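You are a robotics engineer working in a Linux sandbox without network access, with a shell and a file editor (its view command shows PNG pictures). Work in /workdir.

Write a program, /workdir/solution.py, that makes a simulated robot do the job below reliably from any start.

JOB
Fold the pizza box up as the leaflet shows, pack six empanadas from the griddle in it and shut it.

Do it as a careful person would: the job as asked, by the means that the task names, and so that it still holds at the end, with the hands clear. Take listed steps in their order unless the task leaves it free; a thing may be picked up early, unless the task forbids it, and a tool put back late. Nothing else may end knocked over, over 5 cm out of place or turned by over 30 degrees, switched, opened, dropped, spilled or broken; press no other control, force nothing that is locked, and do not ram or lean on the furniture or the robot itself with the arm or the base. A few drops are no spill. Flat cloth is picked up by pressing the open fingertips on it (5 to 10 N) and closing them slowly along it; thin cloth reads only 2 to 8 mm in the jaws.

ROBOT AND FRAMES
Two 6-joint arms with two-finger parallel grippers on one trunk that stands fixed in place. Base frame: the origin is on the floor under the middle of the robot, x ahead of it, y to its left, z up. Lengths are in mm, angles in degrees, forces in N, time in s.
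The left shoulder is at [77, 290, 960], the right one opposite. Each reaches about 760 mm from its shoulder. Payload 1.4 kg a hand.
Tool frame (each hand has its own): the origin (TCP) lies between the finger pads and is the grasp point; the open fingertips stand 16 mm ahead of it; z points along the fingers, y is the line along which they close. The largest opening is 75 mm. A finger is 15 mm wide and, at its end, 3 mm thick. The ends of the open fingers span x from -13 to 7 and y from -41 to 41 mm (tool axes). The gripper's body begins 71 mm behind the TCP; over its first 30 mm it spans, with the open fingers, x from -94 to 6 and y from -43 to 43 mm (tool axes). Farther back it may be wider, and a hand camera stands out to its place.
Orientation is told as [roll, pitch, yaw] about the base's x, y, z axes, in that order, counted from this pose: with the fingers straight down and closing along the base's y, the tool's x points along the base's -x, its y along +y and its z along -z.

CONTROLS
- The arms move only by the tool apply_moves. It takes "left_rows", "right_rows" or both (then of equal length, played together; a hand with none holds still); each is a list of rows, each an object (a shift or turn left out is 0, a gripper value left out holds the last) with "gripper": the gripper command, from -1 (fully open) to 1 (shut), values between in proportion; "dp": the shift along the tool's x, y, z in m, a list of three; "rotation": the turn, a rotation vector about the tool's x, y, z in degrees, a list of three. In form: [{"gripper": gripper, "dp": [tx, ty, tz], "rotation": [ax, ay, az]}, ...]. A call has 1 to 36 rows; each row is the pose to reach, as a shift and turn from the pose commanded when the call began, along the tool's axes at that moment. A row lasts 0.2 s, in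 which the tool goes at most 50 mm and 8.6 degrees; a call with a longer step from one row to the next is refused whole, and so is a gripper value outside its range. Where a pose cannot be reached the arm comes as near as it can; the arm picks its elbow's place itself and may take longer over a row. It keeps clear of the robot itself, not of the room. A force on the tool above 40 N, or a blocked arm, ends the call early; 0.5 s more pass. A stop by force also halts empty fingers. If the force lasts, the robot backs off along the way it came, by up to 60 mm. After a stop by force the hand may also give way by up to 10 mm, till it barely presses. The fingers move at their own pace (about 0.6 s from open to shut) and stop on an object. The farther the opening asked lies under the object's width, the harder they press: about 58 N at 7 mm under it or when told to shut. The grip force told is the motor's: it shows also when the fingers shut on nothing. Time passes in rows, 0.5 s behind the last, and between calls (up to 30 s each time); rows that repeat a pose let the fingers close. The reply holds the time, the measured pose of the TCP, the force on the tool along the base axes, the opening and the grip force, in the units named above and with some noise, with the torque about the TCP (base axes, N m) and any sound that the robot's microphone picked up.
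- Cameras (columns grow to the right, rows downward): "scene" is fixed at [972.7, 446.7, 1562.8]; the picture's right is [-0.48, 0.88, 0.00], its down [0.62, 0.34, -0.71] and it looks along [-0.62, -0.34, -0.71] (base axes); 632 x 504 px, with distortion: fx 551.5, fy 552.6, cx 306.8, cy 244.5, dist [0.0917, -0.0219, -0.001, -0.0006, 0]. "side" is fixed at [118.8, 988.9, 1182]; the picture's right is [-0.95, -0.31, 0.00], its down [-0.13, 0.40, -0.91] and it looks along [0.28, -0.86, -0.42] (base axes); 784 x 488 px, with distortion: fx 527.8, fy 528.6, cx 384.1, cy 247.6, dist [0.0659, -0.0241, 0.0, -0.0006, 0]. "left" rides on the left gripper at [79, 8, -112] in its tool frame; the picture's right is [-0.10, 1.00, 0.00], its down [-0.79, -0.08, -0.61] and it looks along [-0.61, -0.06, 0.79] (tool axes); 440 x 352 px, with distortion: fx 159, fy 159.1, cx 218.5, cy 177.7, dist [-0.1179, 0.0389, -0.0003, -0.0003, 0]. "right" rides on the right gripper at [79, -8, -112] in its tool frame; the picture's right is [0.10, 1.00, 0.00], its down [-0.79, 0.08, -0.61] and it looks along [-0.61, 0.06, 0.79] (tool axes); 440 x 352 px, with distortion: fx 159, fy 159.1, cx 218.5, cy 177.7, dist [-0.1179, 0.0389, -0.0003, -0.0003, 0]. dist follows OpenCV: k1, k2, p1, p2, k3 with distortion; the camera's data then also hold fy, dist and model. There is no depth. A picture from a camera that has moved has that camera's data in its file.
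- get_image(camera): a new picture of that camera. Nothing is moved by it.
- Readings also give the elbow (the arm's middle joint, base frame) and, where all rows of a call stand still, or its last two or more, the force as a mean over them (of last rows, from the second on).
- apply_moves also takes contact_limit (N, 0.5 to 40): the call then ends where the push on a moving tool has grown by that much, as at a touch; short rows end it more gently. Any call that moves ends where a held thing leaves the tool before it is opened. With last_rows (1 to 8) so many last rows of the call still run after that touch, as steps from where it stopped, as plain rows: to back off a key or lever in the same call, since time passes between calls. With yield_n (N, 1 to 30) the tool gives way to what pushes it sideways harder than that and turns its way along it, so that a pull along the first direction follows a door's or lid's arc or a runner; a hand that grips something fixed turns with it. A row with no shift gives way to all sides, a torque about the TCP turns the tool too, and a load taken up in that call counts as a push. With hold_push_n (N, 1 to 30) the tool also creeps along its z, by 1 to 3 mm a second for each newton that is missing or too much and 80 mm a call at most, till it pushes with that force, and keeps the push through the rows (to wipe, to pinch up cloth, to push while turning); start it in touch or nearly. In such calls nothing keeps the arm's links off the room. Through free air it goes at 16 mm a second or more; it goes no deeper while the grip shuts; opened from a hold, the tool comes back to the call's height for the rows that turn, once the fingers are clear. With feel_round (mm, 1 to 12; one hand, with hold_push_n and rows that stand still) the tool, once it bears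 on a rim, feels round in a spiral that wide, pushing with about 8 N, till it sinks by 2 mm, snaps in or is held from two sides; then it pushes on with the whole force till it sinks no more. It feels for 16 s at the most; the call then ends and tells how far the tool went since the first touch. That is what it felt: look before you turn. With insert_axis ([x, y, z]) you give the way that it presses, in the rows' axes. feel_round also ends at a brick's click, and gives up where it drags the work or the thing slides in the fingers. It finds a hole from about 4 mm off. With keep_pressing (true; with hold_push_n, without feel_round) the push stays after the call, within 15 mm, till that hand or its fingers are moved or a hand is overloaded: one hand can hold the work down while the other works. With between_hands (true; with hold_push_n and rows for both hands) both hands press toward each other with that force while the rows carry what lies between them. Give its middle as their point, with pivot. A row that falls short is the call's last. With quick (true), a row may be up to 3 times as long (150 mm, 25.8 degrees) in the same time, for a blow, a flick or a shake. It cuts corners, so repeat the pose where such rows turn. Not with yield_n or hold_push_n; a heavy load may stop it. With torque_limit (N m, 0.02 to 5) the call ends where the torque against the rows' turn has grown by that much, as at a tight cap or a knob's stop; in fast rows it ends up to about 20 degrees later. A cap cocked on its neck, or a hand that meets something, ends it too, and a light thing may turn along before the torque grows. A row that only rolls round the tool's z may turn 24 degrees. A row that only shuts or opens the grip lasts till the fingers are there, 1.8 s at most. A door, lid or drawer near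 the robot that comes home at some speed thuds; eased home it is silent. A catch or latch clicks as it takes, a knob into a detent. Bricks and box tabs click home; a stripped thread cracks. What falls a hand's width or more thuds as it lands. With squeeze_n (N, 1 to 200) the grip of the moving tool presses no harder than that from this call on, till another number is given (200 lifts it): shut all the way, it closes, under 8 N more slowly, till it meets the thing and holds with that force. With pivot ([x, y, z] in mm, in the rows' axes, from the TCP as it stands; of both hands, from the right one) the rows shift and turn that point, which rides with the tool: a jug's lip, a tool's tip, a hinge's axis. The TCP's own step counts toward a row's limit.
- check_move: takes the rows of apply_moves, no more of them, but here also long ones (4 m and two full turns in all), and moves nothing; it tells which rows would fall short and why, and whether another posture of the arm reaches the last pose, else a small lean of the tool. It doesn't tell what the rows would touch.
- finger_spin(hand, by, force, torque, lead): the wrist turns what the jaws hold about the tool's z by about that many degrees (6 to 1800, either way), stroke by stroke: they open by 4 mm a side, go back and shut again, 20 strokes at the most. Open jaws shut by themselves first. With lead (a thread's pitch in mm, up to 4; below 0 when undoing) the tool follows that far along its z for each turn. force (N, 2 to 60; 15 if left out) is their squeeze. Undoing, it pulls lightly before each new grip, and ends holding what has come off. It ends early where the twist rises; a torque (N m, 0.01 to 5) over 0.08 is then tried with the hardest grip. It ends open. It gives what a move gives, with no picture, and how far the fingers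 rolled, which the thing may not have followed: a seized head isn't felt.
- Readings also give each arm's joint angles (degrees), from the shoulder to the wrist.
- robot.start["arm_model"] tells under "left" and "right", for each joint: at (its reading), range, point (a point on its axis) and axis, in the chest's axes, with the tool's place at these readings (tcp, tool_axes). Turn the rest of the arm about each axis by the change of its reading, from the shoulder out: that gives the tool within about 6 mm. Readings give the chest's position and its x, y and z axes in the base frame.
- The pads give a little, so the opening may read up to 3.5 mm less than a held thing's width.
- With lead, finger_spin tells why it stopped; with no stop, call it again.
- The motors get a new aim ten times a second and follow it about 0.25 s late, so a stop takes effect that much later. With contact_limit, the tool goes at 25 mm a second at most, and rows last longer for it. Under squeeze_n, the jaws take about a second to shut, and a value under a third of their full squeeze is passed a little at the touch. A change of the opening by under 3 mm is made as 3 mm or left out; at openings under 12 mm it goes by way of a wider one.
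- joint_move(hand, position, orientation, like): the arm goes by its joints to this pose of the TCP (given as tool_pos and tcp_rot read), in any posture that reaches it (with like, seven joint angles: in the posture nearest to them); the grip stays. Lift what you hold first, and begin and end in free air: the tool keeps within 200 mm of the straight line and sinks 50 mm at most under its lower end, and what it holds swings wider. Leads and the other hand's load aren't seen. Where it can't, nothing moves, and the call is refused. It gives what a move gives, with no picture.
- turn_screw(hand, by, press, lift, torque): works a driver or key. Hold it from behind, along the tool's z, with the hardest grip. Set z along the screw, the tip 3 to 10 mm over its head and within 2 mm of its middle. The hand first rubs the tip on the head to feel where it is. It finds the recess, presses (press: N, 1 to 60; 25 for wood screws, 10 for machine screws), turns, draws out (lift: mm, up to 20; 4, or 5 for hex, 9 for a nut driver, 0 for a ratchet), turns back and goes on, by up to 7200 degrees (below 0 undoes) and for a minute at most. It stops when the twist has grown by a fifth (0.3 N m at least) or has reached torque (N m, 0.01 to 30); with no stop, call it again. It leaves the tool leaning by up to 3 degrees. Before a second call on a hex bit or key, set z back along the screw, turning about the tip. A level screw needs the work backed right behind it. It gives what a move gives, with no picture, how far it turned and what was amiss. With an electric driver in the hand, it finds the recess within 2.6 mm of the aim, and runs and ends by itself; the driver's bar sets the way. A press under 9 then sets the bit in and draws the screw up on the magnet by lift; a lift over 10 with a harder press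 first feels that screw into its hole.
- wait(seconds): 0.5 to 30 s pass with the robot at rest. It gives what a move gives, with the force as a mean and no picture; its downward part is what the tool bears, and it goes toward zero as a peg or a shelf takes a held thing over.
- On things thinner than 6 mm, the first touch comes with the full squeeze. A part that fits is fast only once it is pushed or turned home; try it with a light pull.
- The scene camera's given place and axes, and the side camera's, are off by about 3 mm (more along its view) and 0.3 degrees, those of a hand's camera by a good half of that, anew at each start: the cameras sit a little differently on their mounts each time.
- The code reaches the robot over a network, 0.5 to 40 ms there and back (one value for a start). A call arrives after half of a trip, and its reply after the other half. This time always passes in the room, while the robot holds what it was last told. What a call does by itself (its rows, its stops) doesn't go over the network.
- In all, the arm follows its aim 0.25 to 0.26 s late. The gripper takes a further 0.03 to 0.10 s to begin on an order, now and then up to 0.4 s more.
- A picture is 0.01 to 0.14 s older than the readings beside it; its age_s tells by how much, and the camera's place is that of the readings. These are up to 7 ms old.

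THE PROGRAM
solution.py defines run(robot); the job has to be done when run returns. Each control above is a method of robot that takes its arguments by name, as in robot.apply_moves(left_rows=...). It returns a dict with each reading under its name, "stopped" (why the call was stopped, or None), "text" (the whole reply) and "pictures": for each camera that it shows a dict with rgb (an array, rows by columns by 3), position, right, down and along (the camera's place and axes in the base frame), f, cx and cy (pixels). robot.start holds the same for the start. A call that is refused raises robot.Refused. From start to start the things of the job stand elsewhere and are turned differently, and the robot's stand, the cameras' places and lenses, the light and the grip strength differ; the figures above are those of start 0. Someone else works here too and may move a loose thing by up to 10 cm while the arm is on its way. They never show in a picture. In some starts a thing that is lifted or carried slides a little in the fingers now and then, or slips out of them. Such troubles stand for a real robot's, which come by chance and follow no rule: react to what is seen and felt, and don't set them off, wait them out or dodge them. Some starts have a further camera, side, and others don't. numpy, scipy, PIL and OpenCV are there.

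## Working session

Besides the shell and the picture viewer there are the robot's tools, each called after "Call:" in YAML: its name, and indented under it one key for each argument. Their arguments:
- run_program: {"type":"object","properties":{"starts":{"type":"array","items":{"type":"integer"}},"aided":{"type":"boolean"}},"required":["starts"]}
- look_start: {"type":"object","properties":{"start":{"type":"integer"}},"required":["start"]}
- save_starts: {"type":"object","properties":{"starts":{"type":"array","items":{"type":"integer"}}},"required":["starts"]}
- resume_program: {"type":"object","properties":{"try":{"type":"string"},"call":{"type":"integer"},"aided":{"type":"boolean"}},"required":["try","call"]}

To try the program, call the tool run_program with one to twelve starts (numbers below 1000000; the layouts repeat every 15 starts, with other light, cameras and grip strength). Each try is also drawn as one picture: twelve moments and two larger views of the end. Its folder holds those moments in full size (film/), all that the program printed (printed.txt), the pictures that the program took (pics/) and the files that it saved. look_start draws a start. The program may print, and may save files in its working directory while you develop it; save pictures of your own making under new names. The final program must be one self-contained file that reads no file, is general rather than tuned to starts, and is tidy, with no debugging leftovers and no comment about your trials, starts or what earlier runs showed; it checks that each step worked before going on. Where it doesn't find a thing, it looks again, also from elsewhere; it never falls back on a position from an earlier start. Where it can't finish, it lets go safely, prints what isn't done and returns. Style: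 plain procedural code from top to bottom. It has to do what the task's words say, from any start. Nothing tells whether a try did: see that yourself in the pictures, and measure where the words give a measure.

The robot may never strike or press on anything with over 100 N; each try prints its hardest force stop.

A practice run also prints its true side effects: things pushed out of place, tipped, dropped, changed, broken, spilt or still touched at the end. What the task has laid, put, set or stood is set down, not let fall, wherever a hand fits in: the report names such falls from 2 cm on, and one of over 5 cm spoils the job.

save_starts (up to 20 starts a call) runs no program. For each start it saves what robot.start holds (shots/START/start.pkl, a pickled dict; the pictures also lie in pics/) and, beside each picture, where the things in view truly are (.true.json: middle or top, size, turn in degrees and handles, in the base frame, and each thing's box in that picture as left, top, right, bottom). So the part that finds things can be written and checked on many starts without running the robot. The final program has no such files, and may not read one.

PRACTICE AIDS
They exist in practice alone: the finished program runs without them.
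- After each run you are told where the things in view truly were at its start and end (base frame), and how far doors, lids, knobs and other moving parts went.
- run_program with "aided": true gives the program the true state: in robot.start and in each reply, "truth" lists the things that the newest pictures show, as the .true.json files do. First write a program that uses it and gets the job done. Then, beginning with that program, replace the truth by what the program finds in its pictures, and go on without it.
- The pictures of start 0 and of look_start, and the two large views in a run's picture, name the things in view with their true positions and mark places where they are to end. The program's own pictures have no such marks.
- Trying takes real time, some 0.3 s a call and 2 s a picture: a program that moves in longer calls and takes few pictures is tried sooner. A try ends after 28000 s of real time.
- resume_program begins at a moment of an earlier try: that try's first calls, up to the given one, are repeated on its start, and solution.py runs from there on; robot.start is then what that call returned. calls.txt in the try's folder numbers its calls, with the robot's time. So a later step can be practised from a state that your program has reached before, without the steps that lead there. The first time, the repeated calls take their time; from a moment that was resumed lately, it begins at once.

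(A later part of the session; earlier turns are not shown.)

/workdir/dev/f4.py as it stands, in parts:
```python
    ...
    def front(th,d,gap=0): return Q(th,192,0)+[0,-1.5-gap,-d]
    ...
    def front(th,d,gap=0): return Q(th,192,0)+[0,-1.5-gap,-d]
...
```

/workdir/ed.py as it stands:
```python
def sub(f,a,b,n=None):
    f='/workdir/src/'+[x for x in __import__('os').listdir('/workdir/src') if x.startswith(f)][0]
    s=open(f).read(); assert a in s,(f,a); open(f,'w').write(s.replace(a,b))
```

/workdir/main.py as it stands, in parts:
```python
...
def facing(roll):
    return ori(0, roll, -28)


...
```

```bash
cd /workdir; python3 - <<'E'
from ed import sub
sub('f',"at(front(20, 75), facing(0), 34, 1))","at(front(20, 95), facing(0), 34, 1))")
sub('f',"148, 84, (-60, -185, 25, 90, 14))","148, 84, (-66, -188, 25, 90, 14))")
E
./build; cat dev/f4.py; sed -n 1,186p dev/f3.py
```

```text
from f3 import *
def uncrease(al=-60,u=30):
    h='left'; f=Flap('left',(u,346),0,'lid flap',44.3,pitch=-15); r=22; T=lambda t: f.P(r*cos(t),1.5+r*sin(t)); O=f.O
    mv(h,(T(98)+[0,0,70],O(8),40),squeeze_n=45); mv(h,(T(98),O(8),40),*[(T(98),O(8),3,0,1)]*5,tag='grip')
    way=[(T(90+a),O(a),3,0,1,3*Z) for a in np.linspace(8,al,10)]
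    mv(h,*way[1:],tag='rolled',turn=8); snap(h); wait(6,'dwell'); mv(h,*way[-2:5:-1],tag='back',turn=8); a=way[6]
    mv(h,*[(a[0],a[1],40)]*3,(a[0]-a[1][:,2]*60,a[1],40),(a[0]+[0,0,90],O(0),40),step=20); snap(h); wait(.5,'rest'); setbox()
def liftlid(top=75,u=30,p=-25):
    h='left'; lf=angle('lid flap')
    def P(t):
        b,l=t*.85,t*.15; return lidpt(b,l,192,0,u)+20*np.array([0,cos(t+lf),sin(t+lf)])
    O=lambda t: ori(0,min(lf-90+t+min(t,10),58),p)
    mv(h,(P(0)-O(0)[:,2]*70,O(0),40),squeeze_n=25); mv(h,(P(0),O(0),40),*[(P(0),O(0),3,0,1)]*5,tag='grip')
    ts=np.linspace(0,top,11); way=[(P(t),O(t),3,0,1,1.2*np.array([0,-sin(t),cos(t)])+2*min(1,t/15)*np.array([0,cos(t),sin(t)])) for t in ts]
    mv(h,*way[1:],tag='top',step=25); show(); wait(4,'dwell')
    mv(h,*[w[:5] for w in way[9:3:-1]],tag='back'); a=way[4]
    mv(h,*[(a[0],a[1],50)]*3,(a[0]-a[1][:,2]*50,a[1],50),(a[0]+[0,0,80],O(0),50),step=20); show('rest')
def ajar(u=30,p=-12,s=140):
    h='left'; R=ori(0,0,p)
    for a in((90,25),(90,38),(90,52),(90,68)):
        t=sum(a); mv(h,(lidpt(*a,s,2,u),R,0,0,None,2*np.array([0,-sin(t),cos(t)])),step=15,tag=str(a))
    show(); wait(5,'dwell'); mv('right',([-50,-190,70],ori(0,20,-25),0))
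    mv(h,(lidpt(90,50,s,2,u),R,0),(lidpt(90,30,s,25,u),R,0),([u,190,200],ori(0,-15,p),0),step=12); show('rest')
def tuck(u=0,F=9,p=-20):
    h='left'; R=ori(0,-15,-12); b,l=angle('back wall'),angle('lid'); x=lidpt(b,0,0)[1]
    mv(h,([u,x+30,120],R,0),([u,x+20,28],R,0),([u,107,28],R,0),step=15,tag='stop')
    h='right'; t0=180-b-l; O=lambda r: ori(0,r,p); Q=lambda th,s,n=2: lidpt(90,90-th,s,n,u)
    mv(h,([u,-150,240],O(-15),75,1),(lidpt(b,l,150,30,u),O(-20),75,1),squeeze_n=200,tag='over')
    mv(h,*[(Q(th,150),O(np.interp(th,[24,45],[0,-20])),75,1,None,1.5*Z) for th in np.linspace(min(t0,50),24,5)],step=12,tag='24'); show()
    def front(th,d,gap=0): return Q(th,192,0)+[0,-1.5-gap,-d]
    wl=lambda F: ([u,106,28],R,0,0,None,[0,-F,0])
    for th,d,gap,f,r in((23,19,18,.4,2),(22,24,6,.8,3),(21,26,-1,1,4),(17,26,-1,1,5),(13,26,-1,1,6),(9,25,0,.9,6)):
        mv2([wl(F*f)],[(front(th,d,gap),O(r),75,-1,None,[0,F*f,-1.5])],step=6,tag='th%d'%th); show()
    mv2([wl(0)],[(front(9,25,8),O(6),75,-1)],step=6,tag='off'); mv(h,(front(9,25,8)+[0,0,60],O(0),75,-1)); show('rest')
    mv(h,(Q(9,172,25),O(0),0)); mv(h,(Q(9,172),O(0),0),(Q(4,172),O(0),0,0,None,3*Z),(Q(0,172),O(0),0,0,None,8*Z),step=6,tag='home'); show(); wait(5,'dwell')
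    mv2([([u,160,150],R,0)],[(Q(0,172),O(0),0),(Q(0,172,100),O(0),0)],step=12); show('rest'); wait(20,'later')
def pack1(e,uv,p=-30,sq=3,w=39.5):
    h='right'; yaw=np.degrees(np.arctan2(B['R'][1,0],B['R'][0,0])); c=(np.array(e['centre'])-B['c'])@B['R']; a=(e['yaw']-yaw+90)%180-90
    R=ori(a,0,p); o=rz(a)@[4,0,0]; P=np.array([c[0],c[1],7.])+o; wf=lambda: (S['r'][h+'_gripper_width'],S['r'][h+'_grasp_force'])
    mv(h,(P+[0,0,70],R,60),squeeze_n=sq); mv(h,(P,R,60),step=15)
    for w in(39.5,34,28):
        mv(h,(P,R,w)); F=wf()
        if F[1]>1: break
    mv(h,(P+[0,0,66],R,w),step=20); plog(F,wf())
    R=ori(0,0,p); P=np.array([uv[0]+4,uv[1],7.])
    mv(h,(P+[0,0,66],R,w)); mv(h,(P,R,w),step=12); mv(h,*[(P,R,54)]*3,(P+[0,0,80],R,54),step=15)
def packall():
    mv('left',([0,330,200],ori(0),75)); show()
    E=sorted(empanadas(),key=lambda e:(-round(e['centre'][1]/40),e['centre'][0])); plog(len(E))
    for (x,y),uv in zip(((359,-125),(462,-127),(565,-129),(358,-203),(460,-205),(563,-207)),((-43,52),(43,52),(43,2),(-43,2),(-43,-48),(43,-48))):
        mv('right',((np.array([x,y,840])-B['c'])@B['R'],ori(0,0,-30),60)); snap('right'); wait(.5)
        pack1(min(empanadas(),key=lambda e:np.hypot(e['centre'][0]-x,e['centre'][1]-y)),uv)
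    show('packed'); setbox()
def stopfront(u=0):
    h='right'; R=ori(0,30,-25); mv(h,([u,-125,100],R,0),squeeze_n=200); mv(h,([u,-118,20],R,0),([u,-104,20],R,0),step=15,tag='stop')
def liftlid(top=75,u=10,p=-25,T=0):
    h='left'; lf=angle('lid flap')
    def P(t):
        b,l=t*.85,t*.15; return lidpt(b,l,192,0,u)+20*np.array([0,cos(t+lf),sin(t+lf)])
    O=lambda t: ori(0,min(lf-90+t,42),p)
    mv(h,(P(0)-O(0)[:,2]*70,O(0),40),squeeze_n=25); mv(h,(P(0),O(0),40),*[(P(0),O(0),3,0,1)]*5,tag='grip')
    ts=np.linspace(0,top,13); way=[(P(t),O(t),3,0,1,1.2*np.array([0,-sin(t),cos(t)])+T*min(1,t/15)*np.array([0,cos(t),sin(t)])) for t in ts]
    for k in(1,5,9): mv(h,*way[k:k+4],tag='%d'%ts[k+3],step=25); show()
    wait(5,'dwell')
    mv(h,*[w[:5] for w in way[11:4:-1]],tag='back'); a=way[5]
    mv(h,*[(a[0],a[1],50)]*3,(a[0]-a[1][:,2]*50,a[1],50),(a[0]+[0,0,80],O(0),50),step=20); show('rest')
def ajar(u=5,p=-15):
    h='left'; way=[]
    for b,l,s,lam in((90,25,140,8),(90,38,125,8),(90,48,100,20)):
        t=b+l; way.append((lidpt(b,l,s,2,u),ori(0,-lam,p),0,0,None,220/s*np.array([0,-sin(t),cos(t)])))
    mv(h,*way,step=12,tag='138'); show(); mv('right',([0,-190,50],ori(0,20,-25),0),([0,-190,200],ori(0,0,-20),75))
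    mv(h,(lidpt(90,60,70,2,u),ori(0,-40,p),0,0,None,3*np.array([0,-.5,-.87])),step=10,tag='150'); show()
def tuck(u=0,F=9,p=-20):
    h='right'; O=lambda r: ori(0,r,p); Q=lambda th,s,n=2: lidpt(90,90-th,s,n,u)
    mv(h,(Q(30,145)+[0,0,60],O(-5),75,1),(Q(30,145),O(-3),75,1),(Q(25,145),O(0),75,1,None,1.5*Z),squeeze_n=200,step=15,tag='over'); show()
    R=ori(0,-15,-12); mv('left',(Q(30,70,20),ori(0,-40,-15),0),([u,135,70],ori(0,-25,-12),0),([u,125,38],R,0),([u,108,38],R,0),step=12,tag='stop'); show()
    def front(th,d,gap=0): return Q(th,192,0)+[0,-1.5-gap,-d]
    wl=lambda F: ([u,106,38],R,0,0,None,[0,-F,0])
    for th,d,gap,f,r in((23,19,18,.4,2),(22,24,6,.8,3),(21,26,-1,1,4),(17,26,-1,1,5),(13,26,-1,1,6),(9,25,0,.9,6)):
        mv2([wl(F*f)],[(front(th,d,gap),O(r),75,-1,None,[0,F*f,-1.5])],step=6,tag='th%d'%th); show()
    mv2([wl(0)],[(front(9,25,8),O(6),75,-1)],step=6,tag='off'); mv(h,(front(9,25,8)+[0,0,60],O(0),75,-1)); show('rest')
    mv(h,(Q(9,172,25),O(0),0)); mv(h,(Q(9,172),O(0),0),(Q(4,172),O(0),0,0,None,3*Z),(Q(0,172),O(0),0,0,None,8*Z),step=6,tag='home'); show(); wait(5,'dwell')
    mv2([([u,160,150],R,0)],[(Q(0,172),O(0),0),(Q(0,172,100),O(0),0)],step=12); show('rest'); wait(20,'later')
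def pack1(e,uv,p=-30,sq=9,w=0):
    h='right'; yaw=np.degrees(np.arctan2(B['R'][1,0],B['R'][0,0])); c=(np.array(e['centre'])-B['c'])@B['R']; a=(e['yaw']-yaw+90)%180-90
    R=ori(a,0,p); o=rz(a)@[4,0,0]; P=np.array([c[0],c[1],7.])+o; wf=lambda: (S['r'][h+'_gripper_width'],S['r'][h+'_grasp_force'])
    mv(h,(P+[0,0,70],R,60),squeeze_n=200); mv(h,(P,R,60),step=15); w=36
    mv(h,(P,R,w)); F=wf()
    mv(h,(P+[0,0,66],R,w),step=20); plog(F,wf())
    R=ori(0,0,p); P=np.array([uv[0]+8,uv[1]-4,7.])
    mv(h,(P+[0,0,66],R,w)); mv(h,(P,R,w),step=12); mv(h,*[(P,R,54)]*3,(P+[0,0,80],R,54),step=15)
def tuck(u=0,F=3.5,p=-20):
    h='right'; O=lambda r: ori(0,r,p); Q=lambda th,s,n=2: lidpt(90,90-th,s,n,u)
    mv(h,(Q(30,145)+[0,0,60],O(-5),75,1),(Q(30,145),O(-3),75,1),(Q(25,145),O(0),75,1,None,1.5*Z),squeeze_n=200,step=15,tag='over'); show()
    R=ori(0,-15,-12); mv('left',(Q(30,70,20),ori(0,-40,-15),0),([u,135,70],ori(0,-25,-12),0),([u,125,38],R,0),([u,107,38],R,0,0,None,[0,-1.5,0]),step=12,tag='stop'); show(); setbox()
    def front(th,d,gap=0): return Q(th,192,0)+[0,-1.5-gap,-d]
    for i,(th,d,gap,f,r) in enumerate(((22,22,14,.6,0),(20,23,4,.9,1),(17,23,1,1,3),(13,23,0,1,5),(9,23,1,.8,7),(7.5,21,2,.6,7))):
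        track(h,[(front(th,d,gap),O(r),75,-1,None,[0,F*f,-2.5*f])],step=6,tag='th%d'%th,reset=i==0,gain=.6); show()
    mv(h,(Q(7,150),O(3),75,1,None,[0,-1.5,-2]),step=8,tag='off'); show()
    mv(h,(Q(4,165),O(0),75,1,None,[0,-1,-3]),(Q(0,170),O(0),75,1,None,8*Z),step=6,tag='home'); show(); wait(5,'dwell')
    mv('left',([u,140,38],R,0),([u,180,150],R,0))
    mv(h,(Q(0,170),O(0),75,1),(Q(0,170,100),O(0),75,1),step=12); show('rest'); wait(20,'later')
from f2 import *
def grab3(f,al=55,D=6,sq=45,dw=7):
    h,O,o,L=f.h,f.O,f.o,f.L; t0=angle(f.name); s=min(26,L*sin(t0)-1); plog('--- grab3',f.name,t0,s)
    X=lambda t: L*cos(t)+1.5*sin(t); Zt=lambda t: 1.5+L*sin(t)-1.5*cos(t)-s; Wd=lambda t: s*cos(t)/sin(t)+3/sin(t)
    w0=min(75,Wd(t0)+18); low=Zt(t0)<4; r0=-2.3*low
    mv(h,(f.P(X(t0)+8,70),O(0),w0,o),squeeze_n=sq)
    mv(h,(f.P(X(t0)+8,Zt(t0)+10),O(r0),w0,o),(f.P(X(t0)+8,Zt(t0)),O(r0),w0,o,None,low*3*Z),step=15,tag='in')
    ts=np.degrees(np.arctan2(s,np.linspace(s/np.tan(np.radians(t0)),0,11)))
    way=[(f.P(X(t),Zt(t)),O(0),Wd(t),o,G(Wd(t)-3) if t<89 else 1,(D if low else 2)*Z) for t in ts]
    mv(h,*way,way[-1],tag='th90')
    r=L-s; T=lambda t,r=r: f.P(r*cos(t)+1.5*sin(t),1.5+r*sin(t)-1.5*cos(t))
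    if al:
        way=[(T(90+a),O(a),3,o,1,3*Z) for a in np.linspace(0,al,9)]
        mv(h,*way[1:],tag='rolled',turn=8); snap(h); wait(dw,'dwell'); mv(h,*way[-2::-1],tag='back',turn=8)
    mv(h,(f.P(10,r),O(0),60),(f.P(12,r),O(0),60),(f.P(20,75),O(0),60),step=20); snap(h); wait(.5,'rest'); setbox()
def wing(f,al=55):
    plog('=====',f.name)
    for i in range(7):
        a=angle(f.name)
        if a>70: break
        try: crack4(f) if a<9 else grab3(f,al*(a>28))
        except Far: recover(f.h)
def shove(x,y,yaw,h='left',su=1,v=60):
    P=np.array([101.5*su,v,28.]); R=ori(-90)
    mv(h,(P+[0,0,70],R,40),squeeze_n=30); mv(h,(P,R,40),*[(P,R,3,0,1)]*5,tag='grip')
    d=(np.array([x,y,740])-B['c'])@B['R']; a=yaw-np.degrees(np.arctan2(B['R'][1,0],B['R'][0,0]))
    P=d+rz(a)@P; R=rz(a)@R
    mv(h,(P,R,3,0,1),*[(P,R,3,0,1)]*2,*[(P,R,40)]*3,(P+[0,0,80],R,40),step=15,tag='moved'); snap(h); wait(.5,'shoved'); setbox()
def empanadas(): return [t for t in S['r']['truth'] if t['name']=='empanada']
def pack1(e,uv,p=-30,sq=4):
    h='right'; yaw=np.degrees(np.arctan2(B['R'][1,0],B['R'][0,0])); c=(np.array(e['centre'])-B['c'])@B['R']; a=(e['yaw']-yaw+90)%180-90
    R=ori(a,0,p); o=rz(a)@[4,0,0]; P=np.array([c[0],c[1],10.])+o
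    mv(h,(P+[0,0,90],R,62),squeeze_n=sq); snap(h); mv(h,(P,R,62),step=15,tag='down'); mv(h,(P,R,0,0,1),tag='shut'); mv(h,(P,R,0,0,1),tag='shut2')
    mv(h,(P+[0,0,90],R,0,0,1),step=20,tag='up'); snap(h); w=S['r'][h+'_gripper_width']
    R=ori(0,0,p); P=np.array([uv[0]+4,uv[1],10.])
    mv(h,(P+[0,0,90],R,0,0,1),tag='over'); snap(h); mv(h,(P,R,0,0,1),step=12,tag='set'); mv(h,*[(P,R,w+10)]*3,(P+[0,0,90],R,w+10),step=15,tag='off'); snap(h)
    plog([(((np.array(t['centre'])-B['c'])@B['R']).round().tolist(),t['yaw'],t['tilt']) for t in empanadas() if t['centre'][1]>-50])
def squeeze(f,top=160,a=56,r=35,D=10,dw=6,rmax=32,sq=14):
    "inner tip stands on the panel, outer finger folds the flap over"
    h,O,o,L=f.h,f.O,f.o,f.L; t0=angle(f.name); plog('--- squeeze',f.name,t0)
    def geom(t,a):
        T=np.array([r*cos(t)+1.5*sin(t)+a,r*sin(t)-1.5*cos(t)-1.5]); E=np.array([L*cos(t)+1.5*sin(t)+a,L*sin(t)-1.5*cos(t)-1.5])
        rho=min(np.degrees(np.arctan2(T[1],T[0])),rmax,max(0,t-45)*.7); c=np.array([cos(rho),sin(rho)])
        return rho,max(E@c,T@c)
    a=min(a,75-6-L*cos(t0)); rho,w=geom(t0,a); P=f.P(-a,3); plog('a',a)
    mv(h,(P+[0,0,67],O(rho),75,-o),squeeze_n=sq)
    mv(h,(P+[0,0,10],O(rho),75,-o),(P-[0,0,1],O(rho),75,-o),(P-[0,0,1],O(rho),75,-o,None,D*Z),step=15,tag='land')
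    way=[]
    for t in np.linspace(t0,top,16):
        rho,w=geom(t,a); N=-f.d*sin(t)-Z*cos(t); F=N*5*min(1,(t-t0)/30)
        way.append((P,O(rho),min(w,75),-o,None,D*Z-F*[1,1,0],F))
    for k in range(0,16,4): mv(h,*way[k:k+4],tag='%d'%np.linspace(t0,top,16)[k+3],turn=8.5)
    snap(h); wait(dw,'dwell')
    mv(h,*[(*w[:5],D*Z) for w in way[-2:4:-2]],(P,O(20),75,-o,None,D*Z),(P,O(20),75,-o),(P+[0,0,75],O(10),75,-o),turn=8.5); snap(h); wait(.5,'rest'); setbox()
def lidpt(b,l,s,n=0,u=0):
    "point s along the lid, n off its outer face"
    t=b+l; return np.array([u,101.5+52.5*cos(b)+s*cos(t)+n*sin(t),1.5+52.5*sin(b)+s*sin(t)-n*cos(t)])
def liftlid(top=55,u=0):
    h='left'; P=lambda t: lidpt(t*.75,t*.25,192,-20,u)
    mv(h,(P(0)+[0,0,80],ori(0),40),squeeze_n=25); mv(h,(P(0),ori(0),40),*[(P(0),ori(0),3,0,1)]*5,tag='grip')
    ts=np.linspace(0,top,9); way=[(P(t),ori(0,t*.9),3,0,1,1.2*np.array([0,-sin(t),cos(t)])) for t in ts]
    for k in(1,5): mv(h,*way[k:k+4],tag='%d'%ts[k+3],step=25); snap('side'); wait(.5,'')
    wait(5,'dwell')
    mv(h,*[w[:5] for w in way[7:4:-1]],tag='back'); a=way[5]
    mv(h,*[(a[0],a[1],50)]*3,(a[0]-a[1][:,2]*50,a[1],50),(a[0]+[0,0,80],ori(0),50),step=20); snap('side'); wait(.5,'rest')
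def show(t=''):
    snap('side'); wait(.5,t)
def liftlid(top=50,u=0,p=-20):
    h='left'; P=lambda t: lidpt(t*.55,t*.45,192,-22,u); O=lambda t: ori(0,min(t*.85,40),p)
    mv(h,(P(0)+[0,0,80],O(0),40),squeeze_n=25); mv(h,(P(0),O(0),40),*[(P(0),O(0),3,0,1)]*5,tag='grip')
    ts=np.linspace(0,top,9); way=[(P(t),O(t),3,0,1,1.2*np.array([0,-sin(t),cos(t)])) for t in ts]
    mv(h,*way[1:],tag='top',step=25); show(); wait(4,'dwell')
    mv(h,*[w[:5] for w in way[7:2:-1]],tag='back'); a=way[3]
    mv(h,*[(a[0],a[1],50)]*3,(a[0]-a[1][:,2]*50,a[1],50),(a[0]+[0,0,80],O(0),50),step=20); show('rest')
def raiselid(u=0,p=-20):
    h='left'; b,l=angle('back wall'),angle('lid'); O=lambda lam: ori(0,-lam,p)
    def E(b,l,lam,s=22): return lidpt(b,l,193,2,u)+s*np.array([0,-sin(lam),-cos(lam)])+3*np.array([0,cos(lam),-sin(lam)])
    mv(h,(E(b,l,40)+[0,45,80],O(40),0),squeeze_n=200); mv(h,(E(b,l,40)+[0,30,0],O(40),0),(E(b,l,40)+[0,5,0],O(40),0),tag='behind')
    for a in((20,20,40),(35,25,30),(55,30,20)):
        mv(h,(E(*a),O(a[2]),0,0,None,1.5*np.array([0,-1,0])),step=20,tag=str(a)); show()
def shutlid(u=0,p=0):
    h='left'; R=ori(0,0,p)
    for a in((72,33),(85,40),(88,55),(88,68),(88,78),(90,86),(90,90)):
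        t=sum(a); s=150; F=np.interp(t,[150,180],[1.5,6])*np.array([0,-sin(t),cos(t)])
        mv(h,(lidpt(*a,s,3,u),R,0,0,None,F),step=15,tag=str(a)); show()
    wait(8,'dwell'); snap('scene')
    mv(h,(lidpt(90,90,150,2,u),R,0),(lidpt(90,90,150,100,u),R,0),step=10); show('rest'); wait(5,'later')
def show(t=''):
    snap('side'); snap('scene'); wait(.5,t)
def holdfront(u=-20,p=-25):
    h='right'; R=ori(0,0,p); P=np.array([u,-98,33.])
    mv(h,(P+[0,0,70],R,34),squeeze_n=200); mv(h,(P,R,34),*[(P,R,10,0,1)]*4,(P,R,10,0,1,4*Z),tag='front held',step=20); HOLD[h]=(P,R)
def dropfront():
    h='right'; P,R=HOLD.pop(h); mv(h,*[(P,R,34)]*3,(P+[0,0,45],R,34),(P+[0,-150,90],R,34),step=20)
def liftlid(top=62,u=0,p=-25):
    h='left'; P=lambda t: lidpt(t*.85,t*.15,192,-22,u); O=lambda t: ori(0,min(t*.95,55),p)
    mv(h,(P(0)+[0,0,80],O(0),40),squeeze_n=25); mv(h,(P(0),O(0),40),*[(P(0),O(0),3,0,1)]*5,tag='grip')
    ts=np.linspace(0,top,9); way=[(P(t),O(t),3,0,1,1.2*np.array([0,-sin(t),cos(t)])+2*min(1,t/15)*np.array([0,cos(t),sin(t)])) for t in ts]
    mv(h,*way[1:],tag='top',step=25); show(); wait(4,'dwell')
    mv(h,*[w[:5] for w in way[7:3:-1]],tag='back'); a=way[4]
    mv(h,*[(a[0],a[1],50)]*3,(a[0]-a[1][:,2]*50,a[1],50),(a[0]+[0,0,80],O(0),50),step=20); show('rest')
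def raiselid(b=27,l=3,u=0,s=140):
    h='left'; O=lambda t: rz(0)@ori(0,-max(0,min(68,108-t)),-max(12,min(38,(108-t)*.6)))
    P=lidpt(b,l,s,8,u); R=O(b+l); d=R[:,2]
    mv(h,(P-d*110+[60,0,120],O(60),0),squeeze_n=200); mv(h,(P-d*110,R,0),(P,R,0),tag='behind')
    for a in((45,10),(65,14),(82,18),(90,25),(90,38)):
        t=sum(a); mv(h,(lidpt(*a,s,3,u),O(t),0,0,None,1.6*np.array([0,-sin(t),cos(t)])),step=20,tag=str(a)); show()
def shutlid(u=0,p=0,s=140):
    h='left'; R=ori(0,0,p)
    for a in((88,50),(86,62),(85,72),(85,82),(90,86),(90,90)):
        t=sum(a); F=np.interp(t,[150,180],[2,8])*np.array([0,-sin(t),cos(t)])
        mv(h,(lidpt(*a,s,2,u),R,0,0,None,F),step=15,tag=str(a)); show()
    wait(8,'dwell')
    mv(h,(lidpt(90,90,s,2,u),R,0),(lidpt(90,90,s,100,u),R,0),step=10); show('rest'); wait(5,'later')
def pack1(e,uv,p=-30,sq=4,w=39):
    h='right'; yaw=np.degrees(np.arctan2(B['R'][1,0],B['R'][0,0])); c=(np.array(e['centre'])-B['c'])@B['R']; a=(e['yaw']-yaw+90)%180-90
    R=ori(a,0,p); o=rz(a)@[4,0,0]; P=np.array([c[0],c[1],7.])+o
    mv(h,(P+[0,0,70],R,62),squeeze_n=sq); mv(h,(P,R,62),step=15); mv(h,*[(P,R,w)]*6,tag='shut'); snap(h)
    mv(h,(P+[0,0,66],R,w),step=20,tag='up'); snap(h)
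    R=ori(0,0,p); P=np.array([uv[0]+4,uv[1],7.])
    mv(h,(P+[0,0,66],R,w)); mv(h,(P,R,w),step=12,tag='set'); mv(h,*[(P,R,w+12)]*3,(P+[0,0,80],R,w+12),step=15); snap(h)
def holdfront(u=-35,p=-36):
    h='right'; R=ori(0,0,p); P=np.array([u,-98,33.])
    mv(h,(P+[0,0,70],R,34),squeeze_n=200); mv(h,(P,R,34),*[(P,R,10,0,1)]*4,(P,R,10,0,1,4*Z),tag='front held',step=20); HOLD[h]=(P,R)
def raiselid(b=12,l=0,u=30):
    h='left'; O=lambda lam: ori(0,-lam,-12-lam*.4)
    def E(b,l,lam,s=30):
        R=O(lam); return lidpt(b,l,193,2,u)+s*R[:,2]+4*R[:,1]
    mv(h,(E(b,l,55)+[0,75,90],O(55),0),squeeze_n=200); mv(h,(E(b,l,55)+[0,60,0],O(55),0),(E(b,l,55)+[0,10,0],O(55),0),tag='behind')
    for a in((25,5,55,35),(45,10,48,45),(65,14,35,55),(82,18,20,60),(90,25,8,60)):
        t=a[0]+a[1]; P=E(*a) if t<70 else lidpt(a[0],a[1],140,4,u)
        mv(h,(P,O(a[2]),0,0,None,1.5*np.array([0,-sin(t),cos(t)])),step=20,tag=str(a)); show()
def dropfront():
    h='right'; P,R=HOLD.pop(h); mv(h,*[(P,R,34)]*3,(P+[-15,0,30],R,34),(P+[-15,-150,60],R,34),step=20)
def shutlid(u=30,p=-12,s=140):
    h='left'; R=ori(0,0,p)
    for a in((90,38),(88,50),(86,62),(85,72),(85,82),(90,86),(90,90)):
        t=sum(a); F=np.interp(t,[150,180],[2,8])*np.array([0,-sin(t),cos(t)])
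        mv(h,(lidpt(*a,s,2,u),R,0,0,None,F),step=15,tag=str(a)); show()
    wait(8,'dwell')
    mv(h,(lidpt(90,90,s,2,u),R,0),(lidpt(90,90,s,100,u),R,0),step=10); show('rest'); wait(5,'later')
def pack1(e,uv,p=-30,sq=3,w=39):
    h='right'; yaw=np.degrees(np.arctan2(B['R'][1,0],B['R'][0,0])); c=(np.array(e['centre'])-B['c'])@B['R']; a=(e['yaw']-yaw+90)%180-90
    R=ori(a,0,p); o=rz(a)@[4,0,0]; P=np.array([c[0],c[1],7.])+o
    mv(h,(P+[0,0,70],R,62),squeeze_n=sq); mv(h,(P,R,62),step=15); F=[]
    for w in(48,44.8,41.6,38.4):
        mv(h,*[(P,R,w)]*4); F+=[S['r'][h+'_gripper_width'],S['r'][h+'_grasp_force']]
        if F[-1]>2: break
    mv(h,(P+[0,0,66],R,w),step=20); plog(F,S['r'][h+'_gripper_width'],S['r'][h+'_grasp_force'],S['r'][h+'_wrist_force'])
    R=ori(0,0,p); P=np.array([uv[0]+4,uv[1],7.])
    mv(h,(P+[0,0,66],R,w)); mv(h,(P,R,w),step=12); mv(h,*[(P,R,w+12)]*3,(P+[0,0,80],R,w+12),step=15)
def squeeze(f,top=160,a=50,r=35,D=10,dw=6,rmax=32,sq=14):
    h,O,o,L=f.h,f.O,f.o,f.L; t0=angle(f.name); plog('--- squeeze',f.name,t0)
    def geom(t,a):
        T=np.array([r*cos(t)+1.5*sin(t)+a,r*sin(t)-1.5*cos(t)-1.5]); E=np.array([L*cos(t)+1.5*sin(t)+a,L*sin(t)-1.5*cos(t)-1.5])
        rho=min(np.degrees(np.arctan2(T[1],T[0])),rmax,max(0,t-45)*.7); c=np.array([cos(rho),sin(rho)])
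        return rho,max(E@c,T@c)
    P=f.P(-a,3); rho=5
    mv(h,(P+[0,0,67],O(rho),75,-o),squeeze_n=sq)
    mv(h,(P+[0,0,10],O(rho),75,-o),(P-[0,0,1],O(rho),75,-o),(P-[0,0,1],O(rho),75,-o,None,D*Z),step=15,tag='land')
    way=[]
    for t in np.linspace(t0,top,16):
        rho,w=geom(t,a); N=-f.d*sin(t)-Z*cos(t); F=N*5*min(1,(t-t0)/30)
        way.append((P,O(rho),min(w,75),-o,None,D*Z-F*[1,1,0],F))
    for k in range(0,16,8): mv(h,*way[k:k+8],tag='%d'%np.linspace(t0,top,16)[k+7],turn=8.5)
    wait(dw,'dwell')
    mv(h,*[(*w[:5],D*Z) for w in way[-2:4:-2]],(P,O(20),75,-o,None,D*Z),(P,O(20),75,-o),(P+[0,0,75],O(10),75,-o),turn=8.5); snap(h); wait(.5,'rest'); setbox()
def liftlid(top=50,u=30,p=-25):
    h='left'; P=lambda t: lidpt(t*.85,t*.15,189,-22,u); O=lambda t: ori(0,min(10+t,58),p)
    mv(h,(P(0)+[0,0,80],O(0),40),squeeze_n=25); mv(h,(P(0),O(0),40),*[(P(0),O(0),3,0,1)]*5,tag='grip')
    ts=np.linspace(0,top,9); way=[(P(t),O(t),3,0,1,1.2*np.array([0,-sin(t),cos(t)])+2*min(1,t/15)*np.array([0,cos(t),sin(t)])) for t in ts]
    mv(h,*way[1:],tag='top',step=25); wait(5,'dwell')
    mv(h,*[w[:5] for w in way[7:3:-1]],tag='back'); a=way[4]
    mv(h,*[(a[0],a[1],50)]*3,(a[0]-a[1][:,2]*50,a[1],50),(a[0]+[0,0,80],O(0),50),step=20); show('rest')
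def stopfront(u=-50):
    h='right'; P,R=HOLD.pop(h); mv(h,*[(P,R,34)]*3,(P+[-15,0,30],R,34),(P+[-15,-40,40],R,0),step=20)
    R=ori(0,30,-25); mv(h,([u,-125,25],R,0),([u,-106,22],R,0),step=15,tag='stop')
def shutlid(u=30,p=-12,s=140):
    h='left'; R=ori(0,0,p)
    for a in((90,25),(90,38),(90,52),(90,66),(90,74),(90,82),(90,90)):
        t=sum(a); F=np.interp(t,[150,180],[2,6])*np.array([0,-sin(t),cos(t)])
        mv(h,(lidpt(*a,s,2,u),R,0,0,None,F),step=15,tag=str(a))
        if t>160: show()
    mv(h,(lidpt(90,90,s,2,u),R,0,0,None,15*Z),tag='hard')
    wait(8,'dwell'); mv('right',([-50,-170,60],ori(0,30,-25),0))
    mv(h,(lidpt(90,90,s,2,u),R,0),(lidpt(90,90,s,100,u),R,0),step=10); show('rest'); wait(5,'later')
```

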